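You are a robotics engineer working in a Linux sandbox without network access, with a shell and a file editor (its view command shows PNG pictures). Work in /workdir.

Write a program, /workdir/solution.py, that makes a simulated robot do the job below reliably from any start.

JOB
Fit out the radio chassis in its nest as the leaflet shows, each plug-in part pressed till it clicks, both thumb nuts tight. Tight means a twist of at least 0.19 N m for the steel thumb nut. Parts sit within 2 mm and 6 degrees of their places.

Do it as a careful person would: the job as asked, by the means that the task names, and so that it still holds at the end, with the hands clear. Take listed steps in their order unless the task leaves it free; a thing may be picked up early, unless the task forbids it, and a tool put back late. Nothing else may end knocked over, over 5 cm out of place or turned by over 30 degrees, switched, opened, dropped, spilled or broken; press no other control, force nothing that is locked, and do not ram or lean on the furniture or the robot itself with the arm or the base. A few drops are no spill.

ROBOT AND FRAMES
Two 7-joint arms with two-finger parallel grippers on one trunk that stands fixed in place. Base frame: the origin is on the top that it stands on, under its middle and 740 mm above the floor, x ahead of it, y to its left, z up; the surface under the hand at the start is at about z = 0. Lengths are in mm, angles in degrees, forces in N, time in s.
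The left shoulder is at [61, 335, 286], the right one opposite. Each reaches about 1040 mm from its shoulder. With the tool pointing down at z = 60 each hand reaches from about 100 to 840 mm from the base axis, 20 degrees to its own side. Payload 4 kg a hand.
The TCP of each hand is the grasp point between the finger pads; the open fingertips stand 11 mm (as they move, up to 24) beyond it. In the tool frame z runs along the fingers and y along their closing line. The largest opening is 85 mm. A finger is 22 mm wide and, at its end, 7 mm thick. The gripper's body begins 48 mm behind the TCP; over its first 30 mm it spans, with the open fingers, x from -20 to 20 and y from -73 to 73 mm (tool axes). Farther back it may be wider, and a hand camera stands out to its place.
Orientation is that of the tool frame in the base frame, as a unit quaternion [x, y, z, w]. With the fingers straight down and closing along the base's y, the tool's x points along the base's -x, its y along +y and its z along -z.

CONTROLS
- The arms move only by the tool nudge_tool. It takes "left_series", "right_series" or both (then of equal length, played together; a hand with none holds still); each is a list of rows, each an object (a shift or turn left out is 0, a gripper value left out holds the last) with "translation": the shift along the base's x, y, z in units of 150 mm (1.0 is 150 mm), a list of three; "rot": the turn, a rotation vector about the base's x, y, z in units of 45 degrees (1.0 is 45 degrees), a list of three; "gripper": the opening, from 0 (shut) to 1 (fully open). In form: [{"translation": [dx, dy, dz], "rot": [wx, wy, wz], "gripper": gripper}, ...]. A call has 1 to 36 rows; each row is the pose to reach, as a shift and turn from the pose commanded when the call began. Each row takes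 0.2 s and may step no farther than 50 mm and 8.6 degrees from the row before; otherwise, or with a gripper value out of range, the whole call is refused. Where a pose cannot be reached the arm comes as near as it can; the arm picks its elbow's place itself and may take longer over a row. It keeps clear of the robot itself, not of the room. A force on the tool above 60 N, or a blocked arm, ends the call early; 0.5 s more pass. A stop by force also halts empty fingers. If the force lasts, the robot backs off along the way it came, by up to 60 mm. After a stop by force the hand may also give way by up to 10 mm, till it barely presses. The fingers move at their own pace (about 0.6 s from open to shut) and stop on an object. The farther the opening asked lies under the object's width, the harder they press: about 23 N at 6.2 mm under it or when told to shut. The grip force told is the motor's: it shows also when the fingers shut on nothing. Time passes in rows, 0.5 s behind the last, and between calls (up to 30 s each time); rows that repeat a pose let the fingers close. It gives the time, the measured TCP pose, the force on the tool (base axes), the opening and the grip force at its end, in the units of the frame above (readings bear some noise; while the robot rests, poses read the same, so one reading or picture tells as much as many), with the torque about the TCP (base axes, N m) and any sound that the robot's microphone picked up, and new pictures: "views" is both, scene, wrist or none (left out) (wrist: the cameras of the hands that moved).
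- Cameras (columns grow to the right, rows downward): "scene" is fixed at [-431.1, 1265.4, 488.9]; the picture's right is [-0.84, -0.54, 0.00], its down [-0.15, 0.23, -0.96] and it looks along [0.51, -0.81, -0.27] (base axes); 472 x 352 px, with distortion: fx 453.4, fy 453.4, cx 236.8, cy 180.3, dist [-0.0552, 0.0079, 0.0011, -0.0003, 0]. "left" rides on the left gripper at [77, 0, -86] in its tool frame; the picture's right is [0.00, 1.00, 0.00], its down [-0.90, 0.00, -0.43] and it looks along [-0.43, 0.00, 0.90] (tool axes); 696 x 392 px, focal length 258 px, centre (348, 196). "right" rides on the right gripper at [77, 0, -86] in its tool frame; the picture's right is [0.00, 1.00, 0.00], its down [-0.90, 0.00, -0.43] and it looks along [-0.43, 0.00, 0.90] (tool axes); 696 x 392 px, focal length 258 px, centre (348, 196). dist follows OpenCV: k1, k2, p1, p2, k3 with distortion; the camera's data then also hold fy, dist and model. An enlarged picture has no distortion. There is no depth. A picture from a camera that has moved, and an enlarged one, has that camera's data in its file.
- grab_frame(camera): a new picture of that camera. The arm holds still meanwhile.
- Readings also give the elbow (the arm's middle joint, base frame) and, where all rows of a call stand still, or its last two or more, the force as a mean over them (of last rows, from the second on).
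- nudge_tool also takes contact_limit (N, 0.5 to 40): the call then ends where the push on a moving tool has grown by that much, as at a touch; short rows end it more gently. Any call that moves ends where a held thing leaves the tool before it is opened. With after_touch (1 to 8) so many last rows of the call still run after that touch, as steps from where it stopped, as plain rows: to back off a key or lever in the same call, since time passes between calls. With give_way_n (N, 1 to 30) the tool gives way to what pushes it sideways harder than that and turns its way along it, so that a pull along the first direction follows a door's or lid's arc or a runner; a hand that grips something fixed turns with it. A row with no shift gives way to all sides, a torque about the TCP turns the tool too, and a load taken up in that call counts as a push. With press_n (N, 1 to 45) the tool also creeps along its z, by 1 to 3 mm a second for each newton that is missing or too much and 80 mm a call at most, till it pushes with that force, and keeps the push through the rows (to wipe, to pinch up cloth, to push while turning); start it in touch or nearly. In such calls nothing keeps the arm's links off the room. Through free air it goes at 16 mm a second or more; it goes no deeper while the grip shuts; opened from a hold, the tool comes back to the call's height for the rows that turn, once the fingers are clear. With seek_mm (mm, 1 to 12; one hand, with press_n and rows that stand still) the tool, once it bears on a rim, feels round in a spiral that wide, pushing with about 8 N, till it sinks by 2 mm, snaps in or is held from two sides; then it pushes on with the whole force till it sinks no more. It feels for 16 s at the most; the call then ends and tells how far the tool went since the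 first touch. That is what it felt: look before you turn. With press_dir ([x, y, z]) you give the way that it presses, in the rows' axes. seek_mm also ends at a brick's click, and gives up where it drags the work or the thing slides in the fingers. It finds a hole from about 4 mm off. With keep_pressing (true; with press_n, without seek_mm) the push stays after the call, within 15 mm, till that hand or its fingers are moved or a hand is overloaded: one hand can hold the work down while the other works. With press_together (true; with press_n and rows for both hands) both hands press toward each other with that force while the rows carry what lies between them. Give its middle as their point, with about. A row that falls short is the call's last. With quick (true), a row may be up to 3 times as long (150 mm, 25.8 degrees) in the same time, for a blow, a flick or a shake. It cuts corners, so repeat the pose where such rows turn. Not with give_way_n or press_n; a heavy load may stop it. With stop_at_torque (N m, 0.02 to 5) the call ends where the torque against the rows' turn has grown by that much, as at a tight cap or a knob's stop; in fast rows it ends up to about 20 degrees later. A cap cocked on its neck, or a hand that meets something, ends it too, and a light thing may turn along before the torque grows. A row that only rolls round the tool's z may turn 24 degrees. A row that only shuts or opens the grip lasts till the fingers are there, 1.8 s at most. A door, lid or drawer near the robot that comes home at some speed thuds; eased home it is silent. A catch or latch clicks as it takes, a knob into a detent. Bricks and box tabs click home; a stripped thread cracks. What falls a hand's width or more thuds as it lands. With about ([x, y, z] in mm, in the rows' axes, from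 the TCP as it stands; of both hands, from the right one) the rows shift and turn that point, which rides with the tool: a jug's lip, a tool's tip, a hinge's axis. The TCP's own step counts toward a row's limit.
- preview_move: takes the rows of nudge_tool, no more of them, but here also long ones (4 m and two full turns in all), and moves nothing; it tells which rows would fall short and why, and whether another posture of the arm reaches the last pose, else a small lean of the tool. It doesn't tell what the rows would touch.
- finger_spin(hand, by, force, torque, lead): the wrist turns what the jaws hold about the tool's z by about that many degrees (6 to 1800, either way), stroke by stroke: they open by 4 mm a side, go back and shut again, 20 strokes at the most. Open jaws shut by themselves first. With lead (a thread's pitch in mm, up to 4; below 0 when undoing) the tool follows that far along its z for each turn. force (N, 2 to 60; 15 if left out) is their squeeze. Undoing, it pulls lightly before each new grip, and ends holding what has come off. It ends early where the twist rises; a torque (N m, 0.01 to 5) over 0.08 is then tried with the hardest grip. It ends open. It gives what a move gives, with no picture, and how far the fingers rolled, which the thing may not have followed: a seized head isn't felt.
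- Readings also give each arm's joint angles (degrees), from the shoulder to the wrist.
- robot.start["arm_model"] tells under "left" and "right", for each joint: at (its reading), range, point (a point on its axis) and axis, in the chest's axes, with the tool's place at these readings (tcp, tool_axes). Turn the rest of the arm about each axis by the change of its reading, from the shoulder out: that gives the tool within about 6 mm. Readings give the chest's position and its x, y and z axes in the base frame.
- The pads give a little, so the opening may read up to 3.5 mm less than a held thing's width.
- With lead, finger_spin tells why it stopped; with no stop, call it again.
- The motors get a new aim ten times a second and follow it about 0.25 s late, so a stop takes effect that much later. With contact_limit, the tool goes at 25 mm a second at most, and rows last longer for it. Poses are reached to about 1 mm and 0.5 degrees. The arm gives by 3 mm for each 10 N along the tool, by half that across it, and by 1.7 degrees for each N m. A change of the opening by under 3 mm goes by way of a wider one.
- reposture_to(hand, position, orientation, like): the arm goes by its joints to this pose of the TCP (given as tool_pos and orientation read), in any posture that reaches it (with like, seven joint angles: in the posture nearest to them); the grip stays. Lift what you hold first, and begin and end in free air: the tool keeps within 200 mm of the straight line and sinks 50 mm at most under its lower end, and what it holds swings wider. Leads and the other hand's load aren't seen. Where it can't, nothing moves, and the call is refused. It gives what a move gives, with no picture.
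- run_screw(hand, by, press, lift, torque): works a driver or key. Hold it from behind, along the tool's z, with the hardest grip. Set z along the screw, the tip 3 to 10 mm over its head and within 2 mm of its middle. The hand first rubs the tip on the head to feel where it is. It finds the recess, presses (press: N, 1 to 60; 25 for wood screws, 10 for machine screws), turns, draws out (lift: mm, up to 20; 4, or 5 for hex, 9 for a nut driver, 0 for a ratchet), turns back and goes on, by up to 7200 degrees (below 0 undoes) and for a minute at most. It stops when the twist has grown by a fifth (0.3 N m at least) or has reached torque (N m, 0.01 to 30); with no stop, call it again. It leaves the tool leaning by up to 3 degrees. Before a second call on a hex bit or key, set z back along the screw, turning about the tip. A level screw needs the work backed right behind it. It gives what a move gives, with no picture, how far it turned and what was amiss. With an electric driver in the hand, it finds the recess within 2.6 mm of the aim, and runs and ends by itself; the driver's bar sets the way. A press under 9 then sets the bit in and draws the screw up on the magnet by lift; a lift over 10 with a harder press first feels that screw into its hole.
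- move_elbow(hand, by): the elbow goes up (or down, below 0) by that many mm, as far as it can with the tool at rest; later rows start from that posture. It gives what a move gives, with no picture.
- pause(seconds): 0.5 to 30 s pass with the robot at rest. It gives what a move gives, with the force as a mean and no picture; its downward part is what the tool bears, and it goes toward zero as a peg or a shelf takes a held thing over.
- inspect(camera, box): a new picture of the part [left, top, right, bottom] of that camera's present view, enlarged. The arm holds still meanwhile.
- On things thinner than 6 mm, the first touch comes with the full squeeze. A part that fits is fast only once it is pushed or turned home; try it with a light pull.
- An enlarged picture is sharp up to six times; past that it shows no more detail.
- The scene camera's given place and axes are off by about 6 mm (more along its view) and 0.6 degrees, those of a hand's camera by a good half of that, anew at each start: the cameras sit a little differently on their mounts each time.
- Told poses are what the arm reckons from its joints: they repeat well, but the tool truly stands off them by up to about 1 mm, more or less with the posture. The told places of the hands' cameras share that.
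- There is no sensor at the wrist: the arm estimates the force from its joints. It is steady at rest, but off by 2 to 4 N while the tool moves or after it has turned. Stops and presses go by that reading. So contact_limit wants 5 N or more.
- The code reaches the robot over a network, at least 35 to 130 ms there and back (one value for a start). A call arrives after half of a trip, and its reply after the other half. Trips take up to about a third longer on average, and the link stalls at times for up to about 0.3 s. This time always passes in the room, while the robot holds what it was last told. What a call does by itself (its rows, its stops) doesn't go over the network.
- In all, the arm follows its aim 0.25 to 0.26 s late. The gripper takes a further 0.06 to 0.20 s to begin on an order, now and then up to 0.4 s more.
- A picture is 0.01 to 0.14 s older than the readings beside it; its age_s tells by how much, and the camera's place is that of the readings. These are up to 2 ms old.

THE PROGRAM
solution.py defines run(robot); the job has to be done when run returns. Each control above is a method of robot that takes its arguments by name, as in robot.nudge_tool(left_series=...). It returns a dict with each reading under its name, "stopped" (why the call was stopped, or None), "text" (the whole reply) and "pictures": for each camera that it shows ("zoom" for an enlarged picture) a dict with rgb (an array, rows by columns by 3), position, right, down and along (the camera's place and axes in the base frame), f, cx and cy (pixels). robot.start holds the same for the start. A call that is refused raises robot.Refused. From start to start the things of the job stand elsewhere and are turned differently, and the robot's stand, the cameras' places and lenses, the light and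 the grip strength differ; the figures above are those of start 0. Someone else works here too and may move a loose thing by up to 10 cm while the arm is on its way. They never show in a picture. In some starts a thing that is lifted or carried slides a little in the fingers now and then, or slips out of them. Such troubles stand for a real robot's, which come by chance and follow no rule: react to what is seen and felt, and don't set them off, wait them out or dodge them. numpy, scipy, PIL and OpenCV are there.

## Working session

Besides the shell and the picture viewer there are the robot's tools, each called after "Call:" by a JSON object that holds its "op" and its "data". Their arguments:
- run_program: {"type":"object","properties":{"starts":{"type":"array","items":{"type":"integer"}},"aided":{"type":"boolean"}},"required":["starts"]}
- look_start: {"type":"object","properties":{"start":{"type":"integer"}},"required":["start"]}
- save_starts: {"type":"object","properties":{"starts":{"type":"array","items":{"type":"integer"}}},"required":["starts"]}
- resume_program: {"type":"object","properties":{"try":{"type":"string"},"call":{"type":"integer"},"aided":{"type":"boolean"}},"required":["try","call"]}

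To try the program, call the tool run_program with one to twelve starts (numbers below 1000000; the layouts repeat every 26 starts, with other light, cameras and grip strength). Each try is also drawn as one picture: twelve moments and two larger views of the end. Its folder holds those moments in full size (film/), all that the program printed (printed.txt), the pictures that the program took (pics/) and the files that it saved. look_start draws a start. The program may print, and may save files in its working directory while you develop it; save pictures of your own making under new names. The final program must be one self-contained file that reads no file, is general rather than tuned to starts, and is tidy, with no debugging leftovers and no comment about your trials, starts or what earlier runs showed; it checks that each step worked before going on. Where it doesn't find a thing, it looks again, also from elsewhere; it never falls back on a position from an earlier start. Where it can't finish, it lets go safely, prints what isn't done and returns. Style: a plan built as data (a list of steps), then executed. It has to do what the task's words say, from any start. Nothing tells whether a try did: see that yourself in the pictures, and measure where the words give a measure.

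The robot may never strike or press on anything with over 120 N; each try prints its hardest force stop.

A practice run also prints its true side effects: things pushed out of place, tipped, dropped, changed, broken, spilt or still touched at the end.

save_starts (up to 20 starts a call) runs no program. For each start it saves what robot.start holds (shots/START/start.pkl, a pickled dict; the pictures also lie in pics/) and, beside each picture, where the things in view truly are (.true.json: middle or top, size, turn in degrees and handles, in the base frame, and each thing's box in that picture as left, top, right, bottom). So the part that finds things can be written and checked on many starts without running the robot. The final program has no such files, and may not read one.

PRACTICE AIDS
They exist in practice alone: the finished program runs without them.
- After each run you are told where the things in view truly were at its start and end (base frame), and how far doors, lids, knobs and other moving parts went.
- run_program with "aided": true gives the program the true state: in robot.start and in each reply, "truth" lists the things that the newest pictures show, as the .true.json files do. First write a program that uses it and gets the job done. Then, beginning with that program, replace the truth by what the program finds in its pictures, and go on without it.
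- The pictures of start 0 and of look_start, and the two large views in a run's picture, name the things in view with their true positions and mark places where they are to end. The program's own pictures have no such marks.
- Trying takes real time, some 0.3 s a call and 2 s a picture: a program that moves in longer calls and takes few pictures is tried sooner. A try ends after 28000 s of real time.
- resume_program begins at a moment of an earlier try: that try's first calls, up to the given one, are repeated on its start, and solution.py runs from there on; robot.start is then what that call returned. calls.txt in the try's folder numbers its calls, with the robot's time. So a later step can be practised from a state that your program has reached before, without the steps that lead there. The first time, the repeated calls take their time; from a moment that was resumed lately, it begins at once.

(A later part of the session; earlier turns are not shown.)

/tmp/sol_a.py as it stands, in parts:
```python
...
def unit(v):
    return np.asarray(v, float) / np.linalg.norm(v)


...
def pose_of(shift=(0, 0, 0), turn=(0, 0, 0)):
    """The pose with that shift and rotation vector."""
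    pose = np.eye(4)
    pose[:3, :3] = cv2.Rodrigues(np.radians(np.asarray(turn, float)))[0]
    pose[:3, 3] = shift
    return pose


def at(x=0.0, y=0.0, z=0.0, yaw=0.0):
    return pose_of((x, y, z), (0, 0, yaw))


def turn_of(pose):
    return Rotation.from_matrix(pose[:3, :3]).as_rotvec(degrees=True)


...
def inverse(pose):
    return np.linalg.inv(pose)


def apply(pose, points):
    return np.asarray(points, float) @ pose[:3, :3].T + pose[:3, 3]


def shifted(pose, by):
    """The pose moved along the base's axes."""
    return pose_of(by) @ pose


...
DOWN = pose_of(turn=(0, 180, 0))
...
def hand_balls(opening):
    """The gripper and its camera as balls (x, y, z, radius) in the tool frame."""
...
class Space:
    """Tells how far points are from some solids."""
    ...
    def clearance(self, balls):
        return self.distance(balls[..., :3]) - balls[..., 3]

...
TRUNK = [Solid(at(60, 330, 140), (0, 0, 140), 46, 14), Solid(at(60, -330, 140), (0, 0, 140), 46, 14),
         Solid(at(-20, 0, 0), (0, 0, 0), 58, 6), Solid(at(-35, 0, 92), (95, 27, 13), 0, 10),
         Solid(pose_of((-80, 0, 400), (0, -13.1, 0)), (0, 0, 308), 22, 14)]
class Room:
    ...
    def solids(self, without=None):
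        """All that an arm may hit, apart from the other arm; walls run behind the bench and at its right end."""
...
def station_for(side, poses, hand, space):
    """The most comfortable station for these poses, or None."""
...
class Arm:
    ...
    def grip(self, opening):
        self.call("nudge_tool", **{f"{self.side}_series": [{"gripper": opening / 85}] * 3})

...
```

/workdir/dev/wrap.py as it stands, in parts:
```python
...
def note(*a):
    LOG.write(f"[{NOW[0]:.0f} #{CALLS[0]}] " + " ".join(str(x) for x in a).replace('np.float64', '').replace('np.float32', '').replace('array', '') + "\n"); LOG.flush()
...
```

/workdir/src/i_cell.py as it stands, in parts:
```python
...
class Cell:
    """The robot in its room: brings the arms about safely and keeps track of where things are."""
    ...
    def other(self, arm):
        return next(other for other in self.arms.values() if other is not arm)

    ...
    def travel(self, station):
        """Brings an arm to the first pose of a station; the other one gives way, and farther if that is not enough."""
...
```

```bash
cd /workdir && cat src/j_job.py; cat build.sh; cat dev/wrap.py; cat dev/ed.py; cat dev/blind.py
```

```text
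# ---------------------------------------------------------------- the job

NUDGES = [(0, 0), (0, 0), (1.3, 0), (-1.3, 0), (0, 1), (0, -1)]     # where to try if a part does not go in
NUT_RISE = 6.6          # a nut rests this far over its seat before it is turned
NUT_TORQUE = 0.22       # N m, a little over what counts as tight


class Job(Cell):
    """Carries out the steps of the plan."""

    def __init__(self, robot):
        super().__init__(robot)
        self.chassis = None
        self.board_place = None     # where the board has come to lie, in the chassis's frame

    def persist(self, action, tries):
        """Repeats an action till it gives a result; after a trouble the hands are freed first."""
        reason = "it takes too many moves"
        for _ in range(tries):
            try:
                if result := action():
                    return result
            except Trouble as trouble:
                note("TROUBLE", trouble)  # dev
                reason = str(trouble)
                self.free_hands()
        raise Failure(reason)

    def prepare(self):
        """Finds the chassis, trues up both cameras on it, and looks for the parts."""
        self.room.things.clear()
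        if not self.survey([CHASSIS], self.room.bench[:3, 3], 100):
            raise Trouble("the chassis is nowhere to be seen")
        self.chassis = self.room.things[0]
        self.chassis.fitted = True
        for arm in sorted(self.arms.values(), key=lambda arm: gap(arm.pose, self.chassis.pose)[0]):
            self.calibrate(arm, self.chassis)
        self.survey(PARTS)
        keep("room", (self.room.bench, self.room.leaflet, [(t.kind.name, t.pose) for t in self.room.things], self.cells, self.seen_bare))  # dev
        return True

    def do(self, step):
        """Brings a part into its place, and then makes sure that it holds there."""
        insert, secure = {"lay": (self.lay, self.check_laid), "plug": (self.plug, self.press_home),
                          "screw": (self.start_nut, self.tighten)}[step.action]
        arm, thing, tool = self.persist(lambda: self.bring(step, insert), 14)
        self.persist(lambda: secure(arm, thing, tool), 6)

    def bring(self, step, insert):
        """Moves a part once; if that is into its place, gives the arm, the part and the tool's pose there."""
        goal = self.chassis.pose @ at(*step.place)
        transfer = cheapest(self.planner(thing).plan(goal, step.action == "screw", self.free_spots(thing))
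                            for thing in self.locate(step.kind))
        if transfer is IMPOSSIBLE:
            for thing in self.loose(step.kind):
                self.lose(thing)
            raise Trouble(f"the {step.kind.name} is out of reach")
        note("STEP", step.title, transfer.take.side, "pitch", round(tilt_of(transfer.take.poses[0])), round(tilt_of(transfer.leave.poses[0])), "cost", round(transfer.cost), "final", transfer.final, transfer.thing.pose[:3, 3], step.kind.up_at(transfer.thing.pose))  # dev
        arm = self.take(transfer)
        self.travel(transfer.leave)
        if not transfer.final:
            return self.set_down(arm, transfer.goal, transfer.leave)
        insert(arm, inverse(self.chassis.pose) @ transfer.goal)
        return arm, transfer.thing, transfer.thing.pose @ inverse(arm.held)

    def planner(self, thing):
        return Planner(self.room, thing, self.shunned, {side: arm.joints for side, arm in self.arms.items()})

    def free_spots(self, thing):
        """Places on the bench with room for a thing and the fingers, spread out, those near the chassis first."""
        needed = np.hypot(*thing.kind.size[:2]) / 2 + 25
        taken = self.cells[~self.seen_bare & (np.linalg.norm(self.cells - thing.pose[:3, 3], axis=1) > needed - 15)]
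        free = ((cdist(self.cells, taken).min(1, initial=np.inf) > needed - 5) & on_bench(self.room.bench, self.cells, needed + 20)
                & (Space(self.room.solids(without=thing)[1:]).distance(self.cells + 5 * Z) > needed))
        spots = []
        for cell in sorted(self.cells[free], key=lambda cell: np.linalg.norm(cell - self.chassis.pose[:3, 3])):
            if all(np.linalg.norm(cell - spot) > 70 for spot in spots):
                spots.append(cell)
        return spots[:20]

    # taking and putting down

    def take(self, transfer):
        """Grips a thing where a close look shows it, and lifts it."""
        thing, kind, grasp = transfer.thing, transfer.thing.kind, transfer.grasp
        arm = self.travel(transfer.take)
        arm.grip(grasp.width + 12)
        view = self.look(arm, apply(thing.pose, kind.outer(10)), without=thing)
        score, pose = find_again(view, kind, thing.pose)
        note("hover", kind.name, score, filled(view, kind, pose), (pose - thing.pose)[:3, 3], gap(pose, thing.pose)[1])  # dev
        keep("hover", (view, kind.name, thing.pose, pose))  # dev
        if score < POSSIBLE:
            self.abandon(transfer, "is no longer where it was")
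        moved, thing.pose, tool = max(gap(pose, thing.pose)), pose, pose @ grasp.pose
        if moved > 8:
            thing.certainty = min(score, SURE)
            raise Trouble(f"the {kind.name} has been moved")
        arm.move(shifted(tool, 22 * Z))
        if arm.feel(tool, 7, 3):
            self.abandon(transfer, "leaves no room for the fingers")
        arm.grip(0)
        if abs(arm.opening - grasp.width) > 2.5:
            arm.grip(max(arm.opening + 6, grasp.width + 12))
            self.abandon(transfer, "was not between the fingers")
        miss = inverse(arm.pose) @ tool
        arm.load, arm.held = thing, pose_of(miss[:3, 3] * [1, 0, 1], turn_of(miss) * Y) @ inverse(grasp.pose)
        arm.least_opening = max(0.5 * arm.opening, arm.opening - 4)
        arm.misfit = arm.view_load()[1] if kind.size[0] < 100 else np.zeros(6)
        if tilt_of(tool) > 12:
            arm.rise(22)
        arm.shift(shifted(arm.commanded, (transfer.take.poses[3] - transfer.take.poses[2])[:3, 3] - (arm.commanded - tool)[2, 3] * Z), 25)
        return arm

    def abandon(self, transfer, reason):
        self.shun(transfer.take)
        self.lose(transfer.thing)
        raise Trouble(f"the {transfer.thing.kind.name} {reason}")

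    @staticmethod
    def check_load(arm):
        """Looks at the load, and corrects how it is held if it has slid; gives the view."""
        view, slide = arm.view_load()
        slide -= arm.misfit
        note("slide", slide)  # dev
        if arm.load.kind.size[0] > 100 or np.abs(slide[[0, 2, 4]] / [0.8, 1.2, 2]).max() > 1:
            note("SLID")  # dev
            arm.held = arm.slid(slide)
        return view

    @staticmethod
    def let_go(arm, pose, fitted):
        """Opens the fingers, bearing down a little so that they do not lift the thing, and draws them off."""
        thing, arm.load = arm.load, None
        thing.pose, thing.fitted = pose, fitted
        arm.shift(shifted(arm.commanded, -1.0 * fitted * Z), 25, arm.opening + 6)
        arm.rise(max(35, CARRY_HEIGHT - pose[2, 3]))

    def set_down(self, arm, goal, station):
        """Stands the load on the bench."""
        thing = arm.load
        self.check_load(arm)
        tool = goal @ inverse(arm.held)
        arm.move(shifted(tool, 38 * Z))
        arm.feel(shifted(tool, 6 * Z), 6, 4)
        arm.feel(shifted(tool, -5 * Z), 6, 1.5)
        height = (arm.pose @ arm.held)[2, 3] - goal[2, 3]
        note("set down", height)  # dev
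        if height > 5:
            self.shun(station)
            raise Trouble("something is in the way on the bench")
        if not is_upright(thing.pose):
            thing.certainty = LIKELY
        self.let_go(arm, goal, False)

    def free_hands(self):
        """Raises the hands; a load goes back to where it was taken from, or to a free spot."""
        for arm in sorted(self.arms.values(), key=lambda arm: arm.load is not None):
            for _ in range(6):
                with contextlib.suppress(Trouble):
                    arm.rest()
                    if arm.dropped:
                        thing, arm.load = arm.load, None
                        thing.pose = arm.pose @ arm.held
                        self.lose(thing)
                    arm.rise(max(3, 135 - arm.pose[2, 3]))
                    if arm.load:
                        self.put_back(arm)
                    break

    def put_back(self, arm):
        thing, grasp = arm.load, Grasp(inverse(arm.held), arm.opening, arm.load.kind.up_at(arm.load.pose))
        planner = self.planner(thing)
        rests = [at(*spot[:2], 0, yaw) @ thing.kind.resting(grasp.up) for spot in self.free_spots(thing)[:8] for yaw in range(0, 360, 45)]
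        leaves = [(rest, planner.leaving(arm.side, rest, grasp)) for rest in [thing.pose, *rests]]
        transfer = cheapest(Transfer(leave.cost + 10 * (rest is not thing.pose), goal=rest, leave=leave) for rest, leave in leaves if leave)
        if transfer is IMPOSSIBLE:
            raise Trouble("there is no place to put the part down")
        self.travel(transfer.leave)
        self.set_down(arm, transfer.goal, transfer.leave)

    # fitting

    @staticmethod
    def lower(arm, seat, tool, force, step, firm=True):
        """Goes down toward a tool pose till it meets that force; gives the load's height over its seat."""
        (arm.feel if firm else arm.push)(tool, force, step)
        return (arm.pose @ arm.held)[2, 3] - seat[2, 3]

    def plug(self, arm, place):
        """Presses the load into its socket, till it clicks or the fingers can press no harder."""
        kind = arm.load.kind
        arm.move(shifted(arm.chassis @ place @ inverse(arm.held), 35 * Z))
        view = self.check_load(arm)
        for thing in self.room.things:
            if thing.fitted and thing.kind not in (BOARD, CHASSIS):
                view.hide(apply(thing.pose, thing.kind.outer()), 1)
        view.hide(apply(arm.pose @ arm.held, kind.outer()), 1.5)
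        board, quality = refine([view], BOARD.shape, arm.chassis @ self.board_place, (0.7, 0.7, 0.3, 0.1, 0.1, 0.2), (1.5, 1, 0.6, 0.4))
        note("board", (inverse(arm.chassis @ self.board_place) @ board)[:3, 3], quality)  # dev
        seat = board @ at(z=-BOARD_LEVEL) @ place
        for nudge in NUDGES:
            tool = seat @ at(*nudge) @ inverse(arm.held)
            arm.move(shifted(tool, (kind.rim + 2.5) * Z), 12)
            arm.sounds.clear()
            for force in (9, 14, 19, 23):
                height = self.lower(arm, seat, shifted(tool, -9 * Z), force, 1, force < 10)
                note("plug", nudge, force, round(height, 1), (inverse(seat) @ arm.pose @ arm.held)[:2, 3], arm.sounds)  # dev
                if arm.clicked or force > 20 and height < kind.rim - 2.5:
                    return self.let_go(arm, seat, True)
                if height > kind.rim - (1.1 if force < 10 else 2.0):
                    break
        raise Trouble(f"the {kind.name} does not go into its socket")

    @staticmethod
    def height_seen(arm, thing, guesses):
        """How far a part stands over its seat, by a close look."""
        view, shape = arm.picture(apply(thing.pose, thing.kind.outer(10))), thing.kind.shape.above(thing.kind.rim + 3)
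        quality, pose = best_of(refine([view], shape, shifted(thing.pose, z * Z), (0.3, 0.3, 2, 0.01, 0.01, 0.3), (2, 1.4, 1, 0.6, 0.4))[::-1]
                                for z in guesses)
        note("seated", thing.kind.name, pose[2, 3] - thing.pose[2, 3], quality, arm.sounds)  # dev
        keep("seated", (view, thing.kind.name, thing.pose))  # dev
        return pose[2, 3] - thing.pose[2, 3]

    def press_home(self, arm, thing, tool):
        """Unless a part has clicked and shows right down in its socket, presses on its top with the shut fingers."""
        if self.height_seen(arm, thing, (0, 4.5)) < 2 and arm.clicked:
            return True
        lowest = np.array([-10 * np.sign(round(tool[2, 0], 1)), 0, fingertip(0)])
        touch = shifted(tool, apply(thing.pose, thing.kind.size[2] * Z) - apply(tool, lowest))
        arm.grip(0)
        arm.move(shifted(touch, 12 * Z))
        for force in (12, 18, 24, 32):
            arm.push(shifted(touch, -14 * Z), force, 1)
            height = arm.pose[2, 3] - touch[2, 3]
            note("PRESS", force, height, arm.sounds)  # dev
            if arm.clicked and height < 1.5:
                break
        arm.rise(60)
        if not arm.clicked or height > 1.5:
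            raise Trouble(f"the {thing.kind.name} does not click into its socket")
        return True

    def thread_on(self, arm, place, rest):
        """Lowers the load over the studs till it rests at about that height over its place; gives its seat."""
        seat = arm.chassis @ place
        above = STUD_TOP + 3 - seat[2, 3]
        arm.move(shifted(seat @ inverse(arm.held), (above + 5) * Z))
        self.check_load(arm)
        for nudge in NUDGES:
            tool = seat @ at(*nudge) @ inverse(arm.held)
            arm.move(shifted(tool, above * Z), 12)
            for level, force, step in ((max(rest + 2, above - 10), 6, 1.5), (rest + 2, 7, 3), (rest - 5, 7, 1.5)):
                height = self.lower(arm, seat, shifted(tool, level * Z), force, step)
                if arm.stopped:
                    break
            note("thread on", nudge, round(height, 1), (inverse(seat) @ arm.pose @ arm.held)[:2, 3])  # dev
            if height < rest + 1.5:
                return seat
        raise Trouble(f"the {arm.load.kind.name} does not go over the studs")

    def lay(self, arm, place):
        self.let_go(arm, self.thread_on(arm, place, 0), True)

    def check_laid(self, arm, thing, tool):
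        """Makes sure that a part lies right down, and notes exactly where the board lies."""
        if thing.kind is BOARD:
            view = arm.picture(apply(thing.pose, BOARD.outer(4)))
            pose, quality = refine([view], BOARD.shape, thing.pose, (1, 1, 3, 1, 1, 1), (2, 1.4, 1, 0.6, 0.4))
            place = inverse(arm.chassis) @ pose
            note("board seated", place[:3, 3], turn_of(place), quality)  # dev
            self.board_place, height = at(*place[:2, 3], BOARD_LEVEL, yaw_of(place)), place[2, 3] - BOARD_LEVEL
        else:
            height = self.height_seen(arm, thing, (0, 4.5))
        if height > 2.5:
            raise Trouble(f"the {thing.kind.name} does not lie right down")
        return True

    def start_nut(self, arm, place):
        arm.load.pose = self.thread_on(arm, place, NUT_RISE)
        arm.load.fitted, arm.load, self.nut_height = True, None, NUT_RISE

    def tighten(self, arm, thing, tool):
        """Turns a nut on by up to three turns; tells whether it is then tight, and right down."""
        def spin(by, torque, lead):
            reply = arm.call("finger_spin", hand=arm.side, by=by, force=15, torque=torque, lead=lead)
            arm.aim = arm.reading
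            note("spun", arm.pose[:3, 3] - tool[:3, 3], [l for l in reply["text"].split("\n") if not l.startswith(("left", "right", "chest", "t:"))])  # dev
            return "torque asked" in reply["text"]

        if arm.pose[2, 3] > tool[2, 3] + 15:
            arm.grip(NUT.size[0] + 12)
            arm.move(shifted(tool, (self.nut_height + 2) * Z))
        tight = spin(1080, NUT_TORQUE if self.nut_height > 1.2 else 0.2, 1.0)
        self.nut_height = np.clip(self.height_seen(arm, thing, (0, 3, 6)), 0, NUT_RISE)
        arm.move(shifted(arm.pose, tool[:3, 3] + (self.nut_height + 2) * Z - arm.pose[:3, 3]))
        if tight and self.nut_height < 1.5:
            spin(120, 0.3, 0.0)
            arm.rise(40)
            return True
        return False


def run(robot):
    """Works through the plan; if a step cannot be done, lets go safely and tells what is left."""
    job, left = None, list(PLAN)
    try:
        job = Job(robot)
        job.persist(job.prepare, 3)
        while left:
            job.do(left[0])
            left.pop(0)
    except (Trouble, Failure) as reason:
        print(f"Stopped: {reason}. Not done: " + "; ".join(step.title for step in left))
    if job:
        job.free_hands()
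    if not left:
        print("All parts are fitted and both thumb nuts are tight.")
#!/bin/bash
# build.sh final | MAIN
cd /workdir
if [ "$1" = final ]; then cat src/*.py | grep -v '# dev$' > solution.py; else (cat src/*.py dev/wrap.py; cat $2 </dev/null; echo "MAIN = $1") > solution.py; fi
python3 -c "import ast;ast.parse(open('solution.py').read())"


# ---- development wrapper
import pickle, time, traceback
np.set_printoptions(precision=2, suppress=True, linewidth=200)
CAP = 2600; LOG = None; NOW = [0.0]; COUNT = [0]; CALLS = [0]; TRUTH = [None]
def note(*a):
    LOG.write(f"[{NOW[0]:.0f} #{CALLS[0]}] " + " ".join(str(x) for x in a).replace('np.float64', '').replace('np.float32', '').replace('array', '') + "\n"); LOG.flush()
def slim(x):
    if isinstance(x, View):
        return dict(view=1, jpg=cv2.imencode('.png', x.rgb.astype(np.uint8))[1], told=x.told, pose=x.pose, f=x.f, middle=x.middle, hidden=np.packbits(x.hidden > 0),
                    bench=None if x.tints is None else tint_of(x.soft[0, 0]) - x.tints[0, 0])
    if isinstance(x, np.ndarray) and x.dtype == bool and x.ndim == 2: return dict(bits=np.packbits(x), shape=x.shape)
    if isinstance(x, (list, tuple)): return [slim(y) for y in x]
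    return x
def keep(name, data):
    COUNT[0] += 1
    pickle.dump((slim(data), TRUTH[0]), open(f"{COUNT[0]:03d}_{name}.pkl", "wb")); note("   kept", f"{COUNT[0]:03d}_{name}")
class Proxy:
    def __init__(s, robot): s.r = robot; s.start = robot.start; s.Refused = robot.Refused
    def __getattr__(s, name):
        def call(**k):
            assert NOW[0] < CAP, 'time cap'
            side = k.get('hand') or k.get('camera') or ('left' if 'left_series' in k else 'right' if 'right_series' in k else s.side)
            s.side = side
            try: r = getattr(s.r, name)(**k)
            except s.r.Refused as e:
                note('   REFUSED', name, k.get('position'), k.get('like'), e); raise
            NOW[0] = r.get('t', NOW[0]); CALLS[0] += 1; TRUTH[0] = r.get('truth', TRUTH[0])
            if name not in ('grab_frame', 'inspect', 'pause'):
                extra = [l for l in r['text'].split('\n') if not l.startswith(('left_', 'right_', 'chest', 't:', 'stopped in', 'left joints', 'right joints', 'truth'))]
                rows = k.get(side + '_series')
                what = f"{np.array(rows[-1].get('translation', [0, 0, 0])) * 150} g={rows[0].get('gripper', -1 / 85) * 85:.0f} lim={k.get('contact_limit')}" if rows else np.round(k['like']).astype(int) if 'like' in k else {a: b for a, b in k.items() if a != 'hand'}
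                note('     ', side[0], name[:5], what, '->', r[side + '_tool_pos'], 'w', r[side + '_grip_width'], 'F', r[side + '_contact_force'], *([np.round(r[side + '_joint angles']).astype(int)] if not rows else []), (r['stopped'] or '')[:150], *extra)
            return r
        return call
plain_run = globals().get('run')
def survey_only(robot):
    cell = Cell(robot)
    cell.survey([CHASSIS], cell.room.bench[:3, 3], 100)
    chassis = cell.room.things[0]
    for arm in sorted(cell.arms.values(), key=lambda arm: np.linalg.norm((arm.pose - chassis.pose)[:2, 3])): cell.calibrate(arm, chassis)
    try: cell.survey([step.kind for step in PLAN])
    finally:
        pickle.dump((cell.room.bench, cell.room.leaflet, [(t.kind.name, t.pose) for t in cell.room.things], cell.cells, cell.seen_bare), open('room.pkl', 'wb'))
        print('found', len(cell.room.things), 'at', NOW[0])
def run(robot):
    global LOG
    LOG = open('log.txt', 'w'); t = time.time()
    try: MAIN(Proxy(robot))
    except Exception as e: print('CRASH', repr(e)[:200]); note(traceback.format_exc())
    print('robot time', NOW[0], 'real', round(time.time() - t), 'cpu', round(time.process_time()))
class E:
    def __init__(s,path): s.p='/workdir/'+path;s.s=open(s.p).read()
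    def rep(s,a,b):
        assert s.s.count(a)==1,(a,s.s.count(a));s.s=s.s.replace(a,b);return s
    def span(s,a,b,new):
        i=s.s.index(a);j=s.s.index(b,i) if b else len(s.s);s.s=s.s[:i]+new+s.s[j:];return s
    def save(s): open(s.p,'w').write(s.s)
"""The mock with true sight, to test planning. blind.py ROOM... ; env FALL=1 lays parts down."""
import sys,os
exec(open('/workdir/dev/mock.py').read().split("if __name__=='__main__'")[0])
M=[None]
def survey(s,kinds,around=None,spread=0):
    for t in M[0].things:
        if not any(getattr(u,'real',None) is t for u in s.room.things) and (t.kind is CHASSIS or s.room.things):
            u=Thing(t.kind,t.pose.copy());u.real=t;s.room.things.append(u)
            if t.kind is CHASSIS: break
    s.room.bench,s.room.leaflet=M[0].B,M[0].L;s.seen_bare[:]=True
    return True
Cell.survey=survey;Cell.examine=lambda s,t:True
def calibrate(s,arm,ch): arm.chassis=ch.pose
Cell.calibrate=calibrate
class V:
    def hide(s,*a): pass
Cell.look=lambda *a,**k:V();Arm.picture=lambda *a:V();Arm.view_load=lambda s:(V(),np.zeros(6))
find_again=lambda v,k,p:(1,p);filled=lambda *a:1;refine=lambda v,s,p,*a:(p,1);keep=lambda *a:None
Job.height_seen=staticmethod(lambda arm,t,g:(t.real.pose-t.pose)[2,3])
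def floor(s,th):
    p=(inverse(s.ch)@th.pose)[:3,3]
    for st in PLAN:
        if st.kind is th.kind and np.hypot(*(p-st.place)[:2])<1.2: return st.place[2]+(6.6 if st.kind is NUT else 0)
    return th.pose[2,3]-apply(th.pose,th.kind.hull)[:,2].min()
Mock.floor=floor
nudge=Mock.nudge_tool
def nudge_tool(s,**k):
    h='left' if 'left_series' in k else 'right';r=nudge(s,**k)
    if k[h+'_series'][0].get('gripper')==0:
        T=s.T[h];th=min(s.things[1:],key=lambda t:np.linalg.norm(apply(t.pose,np.r_[t.kind.blocks[-1][:2],np.mean(t.kind.blocks[-1][4:])])-apply(T,15*Z)))
        x,y,l,w,lo,hi=th.kind.blocks[-1];s.w[h]=w if th.kind.round else np.ptp(apply(inverse(T)@th.pose,corners((x-l/2,y-w/2,lo),(x+l/2,y+w/2,hi)))[:,1]);s.held[h]=th,inverse(T)@th.pose;r=s.reply()
    return r
Mock.nudge_tool=nudge_tool
for a in sys.argv[1:]:
    d=f'/tmp/blind_{a}';os.system(f'rm -rf {d}; mkdir -p {d}')
    r=pickle.load(open(glob.glob(f'/workdir/runs/{a}/*room.pkl')[0],'rb'));r=r if len(r)>2 else r[0];m=M[0]=Mock(int(a.split('start')[1])%26,r[2]);m.B,m.L=r[0],r[1]
    if os.environ.get('FALL'):
        rng=np.random.default_rng(int(os.environ['FALL']))
        for t in m.things[1:]:
            if len(t.kind.ups)>1:
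                up=t.kind.ups[rng.integers(1,len(t.kind.ups))];t.pose=at(*t.pose[:2,3],0,rng.uniform(0,360))@t.kind.resting(up)
    CAP=1e9;os.chdir(d);print('==',a);run(m);m.report()
```

```bash
cd /workdir && ls runs | tr '\n' ' ' | cut -c1-3000; echo; grep -l -i "preview" -r dev/*.py runs/*/printed.txt runs/*/log.txt 2>/dev/null | head; sed -n 1,200p dev/mock.py | cut -c1-260
```

```text
002_start1 004_start0 005_start1 006_start1 007_start1 008_start1 009_start1 010_start1 011_start1 012_start1 013_start1 014_start1 015_start1 016_start1 017_start1 018_start0 018_start14 018_start4 019_start0 020_start0 021_start1 022_start1 023_start4 024_start10 024_start11 024_start14 024_start15 024_start16 024_start2 024_start21 024_start25 024_start3 024_start6 024_start7 024_start9 025_start104 025_start105 025_start106 025_start107 025_start108 025_start113 025_start114 025_start118 025_start120 025_start125 025_start126 025_start129 

dev/e2.py
dev/t4.py
"""A crude stand-in robot, to shake out programming errors."""
import sys,os
SRC=os.environ.get('SRC','/workdir/solution.py');src=open(SRC).read();exec(compile(src,SRC,'exec'))
import json,glob
KINDS={s.kind.name:s.kind for s in PLAN};KINDS['chassis']=CHASSIS
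BEN=np.array([172,158,128.]);rng=np.random.default_rng(0)
def rgb_of(t):
    b=tint_of(BEN)+t;g=b[2]-(b[0]+b[1])/3;return np.clip(np.exp([g+b[0],g,g+b[1]])-8,0,255)
class Refused(Exception): pass
class Mock:
    Refused=Refused
    def __init__(s,start,room=None):
        s.start=pickle.load(open(f'/workdir/shots/{start}/start.pkl','rb'));s.t=0
        s.B,s.L=pickle.load(open('/workdir/dev/rooms.pkl','rb'))[start]
        s.q={h:np.array(s.start[h+'_joint angles']) for h in SHOULDER};s.T={h:links(h,s.q[h])[2][0] for h in SHOULDER};s.w={h:85. for h in SHOULDER};s.held={h:None for h in SHOULDER}
        for h in SHOULDER: s.start[h+'_tool_pos']=s.T[h][:3,3].tolist()
        s.ch=s.B@at(-60,0,0,-90);s.things=[Thing(CHASSIS,s.ch)];seen=[]
        if room: s.things=[Thing(KINDS[n],p) for n,p in room];s.ch=s.things[0].pose
        else:
          for c in('scene','left','right'):
            for t in json.load(open(f'/workdir/shots/{start}/pics/000_{c}.true.json'))['things']:
                if t['name'] in KINDS and t['centre'] not in seen: seen.append(t['centre']);s.things.append(Thing(KINDS[t['name']],at(*t['centre'][:2],12 if t['name']==BOARD.name and t['centre'][2]>20 else 0,t['yaw'])))
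          for k in set(x.kind for x in PLAN):
            while sum(t.kind is k for t in s.things)<sum(x.kind is k for x in PLAN):
                p=s.B@at(rng.uniform(-250,130),rng.uniform(-450,450),0,rng.uniform(0,360));r=Room(s.B,s.L);r.things=s.things
                if Space(r.solids()[1:]).distance(p[:3,3]+5*Z)>k.size[0]/2+25 and min(np.linalg.norm(p[:2,3]-x[:2]) for x in SHOULDER.values())<650: s.things.append(Thing(k,p))
        s.spun={};s.calls=0;s.events={}
    def reply(s,stopped=None,text=''):
        s.calls+=1
        if s.calls in s.events: s.events[s.calls](s)
        r=dict(stopped=stopped,text=text,t=s.t)
        for h in SHOULDER:
            r.update({h+'_tool_pos':s.T[h][:3,3].round(1).tolist(),h+'_orientation':Rotation.from_matrix(s.T[h][:3,:3]).as_quat(),h+'_joint angles':s.q[h],h+'_grip_width':round(s.w[h],1),h+'_contact_force':[0,0,0]})
        return r
    def set(s,h,T,q=None):
        s.T[h]=T
        if q is None:
            c=[j for j in(joints_for(h,T,sw) for sw in range(-60,61,10)) if j is not None];q=min(c,key=lambda j:abs(j-s.q[h])[:6].max()) if c else s.q[h]
        s.q[h]=q
        if s.held[h]: s.held[h][0].pose=T@s.held[h][1]
    def reposture_to(s,hand,position,orientation,like):
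        T=pose_of(position);T[:3,:3]=Rotation.from_quat(orientation).as_matrix();s.t+=1.5+abs(np.array(like)-s.q[hand]).max()/16;s.set(hand,T,np.array(like));return s.reply()
    def pause(s,seconds): s.t+=seconds;return s.reply()
    def floor(s,th):
        p=(inverse(s.ch)@th.pose)[:3,3]
        for st in PLAN:
            if st.kind is th.kind and np.hypot(*(p-st.place)[:2])<1.2: return st.place[2]+(6.6 if st.kind is NUT else 0)
        return (30 if abs(p[:2]).max()<70 else 0)+th.pose[2,3]-apply(th.pose,th.kind.outer())[:,2].min()
    def nudge_tool(s,left_series=None,right_series=None,contact_limit=None,**k):
        h='left' if left_series else 'right';rows=left_series or right_series;T0=s.T[h];s.t+=.7+.2*len(rows);prev=np.zeros(3);assert len(rows)<=36;text=''
        for r in rows:
            d=np.array(r.get('translation',[0,0,0]))*150;assert np.linalg.norm(d-prev)<=50;prev=d
            T=pose_of(turn=np.array(r.get('rot',[0,0,0]))*45)@T0;T[:3,3]=T0[:3,3]+d;s.set(h,T,s.q[h])
            if s.held[h] and contact_limit:
                th=s.held[h][0];f=s.floor(th)
                if th.pose[2,3]<f: s.set(h,shifted(T,(f-th.pose[2,3])*Z));return s.reply('touch','heard: snap' if f==SOCKET_LEVEL and th.kind is not SPACER else '')
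            if 'gripper' in r:
                g=r['gripper']*85;assert 0<=g<=85
                if g>s.w[h]: s.held[h]=None
                s.w[h]=g
                for th in s.things[1:]:
                    x,y,l,w,lo,hi=th.kind.blocks[-1];c=apply(inverse(T)@th.pose,corners((x-l/2,y-w/2,lo),(x+l/2,y+w/2,hi)))
                    if g==0 and c[:,0].min()<5 and c[:,0].max()>-5 and abs(c[:,1].mean())<6 and c[:,2].min()<22 and c[:,2].max()>10:
                        s.w[h]=w if th.kind.symmetry==30 else np.ptp(c[:,1]);s.held[h]=th,at(0,-c[:,1].mean())@inverse(T)@th.pose
        s.set(h,T);return s.reply()
    def finger_spin(s,hand,by,force,torque,lead):
        th=min((t for t in s.things if t.kind is NUT),key=lambda t:gap(t.pose,s.T[hand])[0]);s.held[hand]=None;s.w[hand]=33
        d=min(by/360*1.05,th.pose[2,3]-NUT_LEVEL);th.pose=shifted(th.pose,-d*Z);s.t+=d*29;s.set(hand,shifted(s.T[hand],-.65*d*Z))
        return s.reply(text='the twist at the wrist rose to the torque asked for' if th.pose[2,3]<NUT_LEVEL+.01 else '')
    def grab_frame(s,camera): return {'pictures':{camera:s.render(camera,257.7,348,196)}}
    def inspect(s,camera,box):
        l,t,r,b=box;assert 0<=l<r<=696 and 0<=t<b<=392;k=min(696/(r-l),392/(b-t))
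        return {'pictures':{'zoom':s.render(camera,257.7*k,348+(348-(l+r)/2)*k,196+(196-(t+b)/2)*k)}}
    def render(s,h,f,cx,cy):
        C=s.T[h]@CAMERA;p=dict(rgb=np.zeros((392,696,3),np.uint8),right=C[:3,0],down=C[:3,1],along=C[:3,2],position=C[:3,3],f=f,cx=cx,cy=cy)
        v=View(p);im=np.full((392,696,3),150,np.uint8)
        def fill(P,col):
            if ((P-v.eye)@C[:3,2]).min()>10 and abs(v.project(P)).max()<1e4: cv2.fillConvexPoly(im,cv2.convexHull(np.rint(v.project(P)*16).astype(np.int32)),[float(c) for c in col],cv2.LINE_8,4)
            else: im[v.cover(P,0)>0]=col
        fill(apply(s.B,corners((-400,-600,0),(400,600,0))),BEN)
        bl=[]
        for th in s.things:
            for i,b in enumerate(th.kind.blocks): bl.append((th,b,i))
        def key(e): th,b,i=e;return (apply(th.pose,(0,0,b[5]))[2] if th.kind in(CHASSIS,BOARD) and i==0 else 100+apply(th.pose,(0,0,b[4]))[2])
        for th,b,i in sorted(bl,key=key):
            if np.linalg.norm(th.pose[:3,3]-v.eye)>900: continue
            so=block_solid(th.pose,*b);P=apply(so.pose,corners(-np.array(so.half),so.half));col=rgb_of(th.kind.tint)*(1 if i==0 else 1.15 if th.kind is not BOARD else 2)
            if th.kind.symmetry==30:
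                ring=np.array([apply(th.pose@at(yaw=a),[(b[2]/2*(.936 if th.kind is NUT else 1),0,z) for z in(b[4]+7*(th.kind is NUT),b[5])]) for a in range(0,360,10)])
                fill(ring.reshape(-1,3),col*.75);fill(ring[:,1],col);fill(np.array([apply(th.pose@at(yaw=a),(3.3,0,b[5])) for a in range(0,360,10)]),col*.3)
            else:
                for ax in range(3):
                    for sg in(1,-1):
                        n=sg*so.pose[:3,ax];F=P[(P-so.pose[:3,3])@n>0]
                        if (v.eye-F[0])@n>0: fill(F,np.clip(col*(1 if n[2]>.7 else .62+.15*abs(n[0])),0,255))
            if th.kind in(CHASSIS,BOARD,BRIDGE) and i==0:
                if th.kind is CHASSIS:
                    for r,c in(((0,0,178,150,25,25),.75),((0,0,172.6,144.1,14,14),1.15)): fill(block_solid(th.pose,*r).points(),np.clip(col*c,0,255))
                    for x,y in((77,60),(-77,60),(77,-60),(-77,-60),(0,45),(0,-45),(0,0)): fill(np.array([apply(th.pose@at(x,y,0,a),(5,0,20)) for a in range(0,360,20)]),col*.7)
                    fill(apply(th.pose,RED_PIN+corners((-2,-2,0),(2,2,0))),(200,30,30))
                if th.kind is BOARD:
                    for k,x,y in SOCKETS:
                        fill(block_solid(th.pose,x,y,k.size[0]+5.8,k.size[1]+5.8,k.rim+1.6,k.rim+1.6).points(),(220,220,220));fill(block_solid(th.pose,x,y,k.size[0]+1,k.size[1]+1,k.rim+1.6,k.rim+1.6).points(),col)
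        fill(apply(s.L,LEAFLET_SHEET),(215,212,200))
        p['rgb']=np.clip(cv2.GaussianBlur(im,(0,0),.7)+rng.normal(0,1.5,im.shape),0,255).astype(np.uint8);s.t+=0;return p
    def report(s):
        bad=[st.title for st in PLAN if not any(t.kind is st.kind and np.linalg.norm((inverse(s.ch)@t.pose)[:3,3]-st.place)<1.5 for t in s.things)];print('not in place:',bad)
if __name__=='__main__':
    for a in sys.argv[1:]:
        d=f'/tmp/mock_{a.replace("/","_")}';os.system(f'rm -rf {d}; mkdir -p {d}')
        if a.isdigit(): m=Mock(int(a))
        else:
            r=pickle.load(open(glob.glob(f'/workdir/runs/{a}/*room.pkl')[0],'rb'));r=r if len(r)>2 else r[0];m=Mock(int(a.split('start')[1])%26,r[2]);m.B,m.L=r[0],r[1]
        os.chdir(d);print('==',a);run(m);m.report()
```

```bash
cd /workdir && cat dev/e2.py | cut -c1-240; grep -h -i -B1 -A3 "short\|meet the robot" runs/00[4-9]*/printed.txt runs/01[0-7]*/printed.txt 2>/dev/null | cut -c1-330 | head -30; grep -h "meet the robot\|REFUSED" runs/025_*/log.txt | cut -c1-330 | sed 's/^\[[0-9]* #[0-9]*\]//' | sort | uniq -c | sort -rn | head -30
```

```text
def proj(p,X):
    d=np.array(X)-p['position']; z=d@p['along']
    return p['cx']+p['f']*(d@p['right'])/z,p['cy']+p['f']*(d@p['down'])/z,z
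def run(robot):
    h=H(robot)
    T=robot.start['truth']
    r=robot.preview_move(right_series=[{'translation':[-2,0,-1],'rot':[0,0,1]},{'translation':[-2.5,-1,-1],'rot':[0,0,3]}])
    print(r)
    r=robot.preview_move(right_series=[{'translation':[0,0,-1],'rot':[0,0,0.2]}])
    print(r)
    def shoot(hand,tag,names):
        p=h.snap(hand,name=f'{tag}_full')
        for i,t in enumerate(T+[{'name':'plate','centre':[275,-255,5]}]):
            if not any(n in t['name'] for n in names): continue
            u,v,z=proj(p,t['centre'])
            if z>0 and 20<u<676 and 15<v<230 and z<330:
                w=116 if 'bridge' not in t['name'] else 260
                hh=w*392/696
                x0=min(max(0,u-w/2),696-w);y0=min(max(0,v-hh/2),392-hh)
                h.snap(hand,[x0,y0,x0+w,y0+hh],name=f"{tag}_{t['name'].replace(' ','_')}_{i}")
    Rn=['tuner','wireless','sink','can','relay','fuse','nut','bridge','plate']
    h.move('right',[450,-120,110]);shoot('right','a',Rn)
    h.move('right',[330,-280,90]);shoot('right','b',Rn)
    h.move('right',[240,-130,90]);shoot('right','c',Rn)
    h.move('right',[420,-230,100],Rz(-90)@DOWN);shoot('right','d',Rn)
    Ln=['spacer','connector']
    h.move('left',[380,520,330]);
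    h.move('left',[360,520,100]);shoot('left','e',Ln)
    h.move('left',[370,230,130]);shoot('left','f',Ln)
    print(h.last['text'])
{'stopped': None, 'text': 'right hand would fall short: row 2 (row 2: joint 4 at its end (1 is at the shoulder); short by 152.0 mm and 82.0 degrees; no clear posture reaches the last pose from here)', 'right hand would fall short': 'row 2 (row 2: joint 4 at its end (1 is at the shoulder); short by 152.0 mm and 82.0 degrees; no c
{'stopped': None, 'text': 'every row is in reach', 'every row is in reach': '', 'truth': [{'name': 'green main board', 'centre': [292.0, 382.0, 24.0], 'size': [166.0, 136.0, 24.0], 'yaw': -90.0, 'tilt': 0, 'foot_top_z': [12.0, 36.0]}, {'name': 'white spacer', 'centre': [398.0, 206.0, 16.0], 'size': [14.0, 14.0, 31.0], 'yaw': -45
right -> [ 450. -120.  110.] got [450.0, -119.5, 110.1] [7.7, 36.0, -30.8, 102.6, 23.9, 48.0, 130.0] F [-0.1, 1.2, -0.7] w 85.1 None
snap 1 a_full (392, 696, 3) 257.7 348.0 196.0
--
t=374.4 left start pos [250.2 639.7 359.8] rot [ 0.11 -0.11  0.  ] F [ 1.4 -2.1  0.4] T [0.67, 0.02, -0.04] w 85.1 0.1 | None ["right joints allow a turn about the tool's z of: [260.0, -200.0]"]
0 180 right hand would fall short: row 13, 14, 15, 16, 17, 18 (row 13: the arm would meet the robot's body; short by 13.0 mm and 0.0 degrees; no clear posture reaches the last pose from here) ['stopped', 'text', 'right hand would fall short', 'pictures']
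-15 180 right hand would fall short: row 16, 17, 18 (row 16: the arm would meet the robot's body; short by 13.0 mm and 0.0 degrees; no clear posture reaches the last pose from here) ['stopped', 'text', 'right hand would fall short', 'pictures']
-25 180 right hand would fall short: row 2, 17, 18 (row 2: joint 4 at its end (1 is at the shoulder); short by 29.0 mm and 0.0 degrees; no clear posture reaches the last pose from here) ['stopped', 'text', 'right hand would fall short', 'pictures']
-35 180 right hand would fall short: row 2, 3, 4, 5, 17, 18 (row 2: joint 4, 6 at its end (1 is at the shoulder); short by 104.0 mm and 0.0 degrees; no clear posture reaches the last pose from here) ['stopped', 'text', 'right hand would fall short', 'pictures']
0 cam to column right hand would fall short: row 8, 9, 10, 11, 12, 13, 14, 15, 16, 17, 18 (row 8: the arm would meet the robot's body; short by 6.0 mm and 0.0 degrees; no clear posture reaches the last pose from here)
15 cam to column right hand would fall short: row 12, 13, 14, 15, 16, 17, 18 (row 12: the arm would meet the robot's body; short by 9.0 mm and 0.0 degrees; no clear posture reaches the last pose from here)
25 cam to column right hand would fall short: row 2, 15, 16, 17, 18 (row 2: joint 4 at its end (1 is at the shoulder); short by 30.0 mm and 0.0 degrees; no clear posture reaches the last pose from here)
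35 cam to column right hand would fall short: row 2, 3, 4, 5, 17, 18 (row 2: joint 4 at its end (1 is at the shoulder); short by 105.0 mm and 0.0 degrees; no clear posture reaches the last pose from here)
0 own right hand would fall short: row 9, 10, 11, 12, 13, 14, 15, 16, 17, 18, 19, 20, 21, 22, 23, 24, 25 (row 9: joint 4 at its end (1 is at the shoulder); short by 12.0 mm and 0.0 degrees; no clear posture reaches the last pose from here)
-15 own right hand would fall short: row 16, 17, 18, 19, 20, 21, 22, 23, 24, 25 (row 16: joint 4 at its end (1 is at the shoulder); short by 9.0 mm and 0.0 degrees; no clear posture reaches the last pose from here)
-30 own right hand would fall short: row 23, 24, 25 (row 23: joint 4 at its end (1 is at the shoulder); short by 6.0 mm and 0.0 degrees; no clear posture reaches the last pose from here)
-40 own right hand would fall short: row 25 (row 25: the arm would meet the robot's body; short by 12.0 mm and 0.0 degrees; no clear posture reaches the last pose from here)
mast every row is in reach
      2     REFUSED reposture_to [63.147641686606235, -142.8369448339953, 129.67406831303904] [83.1605712236258, 41.13219613787595, 0.0, 82.70862209773935, -10.590384152381773, 69.32012155721898, -33.26666873831431] it found no way there; nothing moved
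      2     REFUSED reposture_to [61.938127982901044, -141.51247937740237, 128.64528364284843] [85.52739226755845, 37.6693774587506, 0.0, 88.33422391468514, -7.354219276066942, 61.827420442872324, -36.60766974354712] it found no way there; nothing moved
      2     REFUSED reposture_to [59.93575392341247, -146.09541966958025, 132.9643193278764] [90.17765508783444, 37.20989651905032, 0.0, 87.67153203857288, 0.2954066457713793, 61.79768672880817, 0.5089261054055498] it found no way there; nothing moved
      2     REFUSED reposture_to [166.01008564894323, -270.5390051642335, 340.14188324687524] [80.0, 46.36791237790291, 0.0, 29.98851166363127, 0.0, 103.64357595846582, -79.99999999999999] it found no way there; nothing moved
      2     REFUSED reposture_to [161.25855236495931, -206.70103384535054, 128.99057731575348] [79.30849163500119, 41.2795344550687, 0.0, 79.92532441564168, 0.0, 58.79514112928962, 11.249092539196198] it found no way there; nothing moved
      2     REFUSED reposture_to [144.68943849003713, -174.33782824548953, 129.61722791950402] [102.85535149294665, 33.73333803402875, 35.768418157153775, 105.91286006332479, -41.489435158002976, 36.63335003052495, -131.99993758701464] it found no way there; nothing moved
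      2     REFUSED reposture_to [144.6097882944972, -179.57803197829364, 129.01349876035607] [80.57324976649515, 37.85876791626998, 0.0, 86.80303683932772, 0.0, 55.33819524440233, 9.98433440770225] it found no way there; nothing moved
      2     REFUSED reposture_to [144.605533961026, -179.57095945770868, 128.9565711350242] [98.27702866125347, 40.898325267665456, 30.051158295460908, 86.80303683932777, -22.63477194740824, 58.42093787801525, -151.78187938834463] it found no way there; nothing moved
      2     REFUSED reposture_to [135.41842248972185, -206.3332058451745, 129.00358771976965] [97.90229568987856, 43.485337346239476, 28.56892886521115, 80.99436346384823, -22.081474561153442, 61.09509462201757, -154.6927803149687] it found no way there; nothing moved
      1     REFUSED reposture_to [171.7044695082201, -330.28052230961634, 128.53356440295968] [76.14391576094334, 55.64876659712985, 0.0, 50.8334608082196, -9.851779950590782, 70.16078761853805, -108.14160433737672] it found no way there; nothing moved
      1     REFUSED reposture_to [144.89810760684273, -155.59485347318406, 189.12696345255577] [80.08979681428555, 30.84755948489672, 0.0, 87.20121309392613, 0.0, 61.95122742117715, 10.467787359911853] it found no way there; nothing moved
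      1        r nudge [-10.69   0.81 -52.29] g=-1 lim=None -> [160.0, 340.8, 61.4] w 25.7 F [-0.6, 0.5, -1.4]  right hand out of reach, approached as far as the arm can: row 3 (row 3: the arm would meet the robot's body; short by 7.0 mm and 0.0 degrees)
      1        r nudge [-10.47   0.6  -52.34] g=-1 lim=None -> [160.3, 340.9, 60.9] w 25.7 F [-1.0, 0.8, -0.4]  right hand out of reach, approached as far as the arm can: row 3 (row 3: the arm would meet the robot's body; short by 6.0 mm and 0.0 degrees)
      1        r nudge [-10.45   0.58 -52.24] g=-1 lim=None -> [159.7, 340.7, 61.0] w 25.7 F [0.4, 0.7, 0.1]  right hand out of reach, approached as far as the arm can: row 3 (row 3: the arm would meet the robot's body; short by 6.0 mm and 0.0 degrees)
      1        r nudge [-10.42   0.64 -52.29] g=-1 lim=None -> [159.7, 341.1, 59.9] w 25.7 F [-0.1, 0.3, -1.0]  right hand out of reach, approached as far as the arm can: row 3 (row 3: the arm would meet the robot's body; short by 4.0 mm and 0.0 degrees)
      1        r nudge [-10.41   0.7  -52.3 ] g=-1 lim=None -> [160.4, 340.7, 60.2] w 25.7 F [-0.2, -0.2, -0.3]  right hand out of reach, approached as far as the arm can: row 3 (row 3: the arm would meet the robot's body; short by 6.0 mm and 0.0 degrees)
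      1        r nudge [-10.37   0.71 -52.27] g=-1 lim=None -> [159.8, 341.2, 61.3] w 25.7 F [-0.2, 0.6, -0.4]  right hand out of reach, approached as far as the arm can: row 3 (row 3: the arm would meet the robot's body; short by 6.0 mm and 0.0 degrees)
      1        r nudge [-10.37   0.53 -52.29] g=-1 lim=None -> [159.6, 340.6, 62.0] w 25.7 F [-0.1, -0.4, -0.1]  right hand out of reach, approached as far as the arm can: row 3 (row 3: the arm would meet the robot's body; short by 7.0 mm and 0.0 degrees)
      1        r nudge [-10.35   0.64 -52.26] g=-1 lim=None -> [160.3, 340.8, 61.8] w 25.9 F [-0.1, -0.1, 1.9]  right hand out of reach, approached as far as the arm can: row 3 (row 3: the arm would meet the robot's body; short by 6.0 mm and 0.0 degrees)
      1        r nudge [-10.35   0.64 -52.24] g=-1 lim=None -> [160.6, 340.8, 59.4] w 25.7 F [0.5, 0.3, -2.0]  right hand out of reach, approached as far as the arm can: row 3 (row 3: the arm would meet the robot's body; short by 4.0 mm and 0.0 degrees)
      1        r nudge [-10.34   0.43 -52.21] g=-1 lim=None -> [160.3, 340.7, 61.9] w 25.7 F [0.2, -0.4, 0.1]  right hand out of reach, approached as far as the arm can: row 3 (row 3: the arm would meet the robot's body; short by 7.0 mm and 0.0 degrees)
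      1        r nudge [-10.33   0.59 -52.26] g=-1 lim=None -> [159.8, 340.9, 60.7] w 25.7 F [-0.9, 0.7, 0.3]  right hand out of reach, approached as far as the arm can: row 3 (row 3: the arm would meet the robot's body; short by 6.0 mm and 0.0 degrees)
      1        r nudge [-10.3    0.82 -52.25] g=-1 lim=None -> [160.2, 340.9, 60.9] w 25.7 F [-0.9, -0.9, -0.4]  right hand out of reach, approached as far as the arm can: row 3 (row 3: the arm would meet the robot's body; short by 6.0 mm and 0.0 degrees)
      1        r nudge [-10.28   0.47 -52.25] g=-1 lim=None -> [160.3, 341.1, 60.9] w 25.7 F [0.9, -0.3, 1.1]  right hand out of reach, approached as far as the arm can: row 3 (row 3: the arm would meet the robot's body; short by 6.0 mm and 0.0 degrees)
      1        r nudge [-1.6  -0.26 -5.43] g=-1 lim=None -> [160.7, 341.1, 60.8] w 25.7 F [0.6, -0.4, -1.0]  right hand out of reach, approached as far as the arm can: row 1 (row 1: the arm would meet the robot's body; short by 6.0 mm and 0.0 degrees)
      1        r nudge [-1.52  0.18 -4.35] g=-1 lim=None -> [160.8, 340.9, 59.7] w 25.7 F [0.6, 0.0, -1.4]  right hand out of reach, approached as far as the arm can: row 1 (row 1: the arm would meet the robot's body; short by 5.0 mm and 0.0 degrees)
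      1        r nudge [-1.43 -0.64 -8.  ] g=-1 lim=None -> [160.4, 341.8, 63.4] w 25.7 F [1.4, 1.2, -0.6]  right hand out of reach, approached as far as the arm can: row 1 (row 1: the arm would meet the robot's body; short by 8.0 mm and 0.0 degrees)
      1        r nudge [-1.41  0.11 -6.68] g=-1 lim=None -> [160.4, 340.8, 62.1] w 25.7 F [-0.5, 0.3, -0.4]  right hand out of reach, approached as far as the arm can: row 1 (row 1: the arm would meet the robot's body; short by 7.0 mm and 0.0 degrees)
      1        r nudge [-1.4  -0.2  -5.88] g=-1 lim=None -> [160.5, 341.1, 61.2] w 25.7 F [1.3, -0.2, 0.4]  right hand out of reach, approached as far as the arm can: row 1 (row 1: the arm would meet the robot's body; short by 6.0 mm and 0.0 degrees)
      1        r nudge [-1.29  0.11 -6.44] g=-1 lim=None -> [160.2, 340.9, 61.8] w 25.7 F [0.0, -0.5, -1.7]  right hand out of reach, approached as far as the arm can: row 1 (row 1: the arm would meet the robot's body; short by 7.0 mm and 0.0 degrees)
```

```bash
cd /workdir && cat > dev/probe.py <<'EOF'
def probe(robot):
    global CAP
    CAP = 1e9
    cell = Cell(robot); t0 = time.time()
    rng = np.random.default_rng(int(abs(robot.start['pictures']['scene']['position'][0] * 10)))
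    bare = Space([replace(s, margin=0) for s in TRUNK]); data = []
    def rand_turn(maxp):
        a = rng.uniform(0, 360); return pose_of(turn=rng.uniform(0, maxp) * at(yaw=a)[:3, 0])
    def clear(T, hand): return bare.clearance(np.c_[apply(T, hand[:, :3]), hand[:, 3]]).min()
    while time.time() - t0 < 900:
        side = rng.choice(['left', 'right']); c = [(60, 330), (60, -330), (-50, 0), (-50, 0), (-50, 0)][rng.integers(5)]
        p = np.r_[c, 0] + apply(at(yaw=rng.uniform(0, 360)), rng.uniform(110, 220) * X)
        T = shifted(rand_turn(40) @ at(yaw=rng.uniform(0, 360)) @ DOWN, p + rng.choice([135, 135, 135, 200, 320]) * Z)
        opening = rng.choice([22, 40, 85]); hand = hand_balls(opening)
        if not 35 < clear(T, hand) < 75: continue
        st = station_for(side, [T], hand_balls(85), Space(cell.room.solids()))
        if not st or st.cost > 12: continue
        try:
            arm = cell.travel(st); arm.grip(opening)
        except Trouble as e:
            note('no travel', e); data.append(('travel', side, T, st.joints[0], str(e))); continue
        for k in range(14):
            S = shifted(rand_turn(12) @ at(yaw=rng.uniform(-25, 25)) @ shifted(T, -T[:3, 3]), T[:3, 3] + np.r_[rng.uniform(-25, 25, 2), 0])
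            if T[2, 3] < 140 and k % 4: S[2, 3] = rng.uniform(20, 45)
            g = np.array([clear(shifted(S, d), hand) - clear(S, hand) for d in (X, Y)] + [0])
            if np.linalg.norm(g) < 0.3: continue
            g = unit(g)
            for _ in range(4): S = shifted(S, np.clip(45 - clear(S, hand), -30, 30) * g)
            P = [shifted(S, -2 * i * g) for i in range(33)]
            P = [shifted(S, (T[2, 3] - S[2, 3]) * Z + 10 * g), shifted(S, 10 * g)] + P
            G = [shifted(x, -arm.bias) for x in P]
            rows = [dict(translation=((x - arm.aim)[:3, 3] / 150).tolist(), rot=(turn_of(x @ inverse(arm.aim)) / 45).tolist()) for x in G]
            try: r = robot.r.preview_move(**{side + '_series': rows})
            except robot.Refused as e: note('refused', e); continue
            data.append(('line', side, np.array(G), arm.joints, opening, r['text'], cell.other(arm).joints))
        pickle.dump(data, open('probe.pkl', 'wb'))
    print(len(data))
EOF
./build.sh probe dev/probe.py
```

```text
(no output)
```

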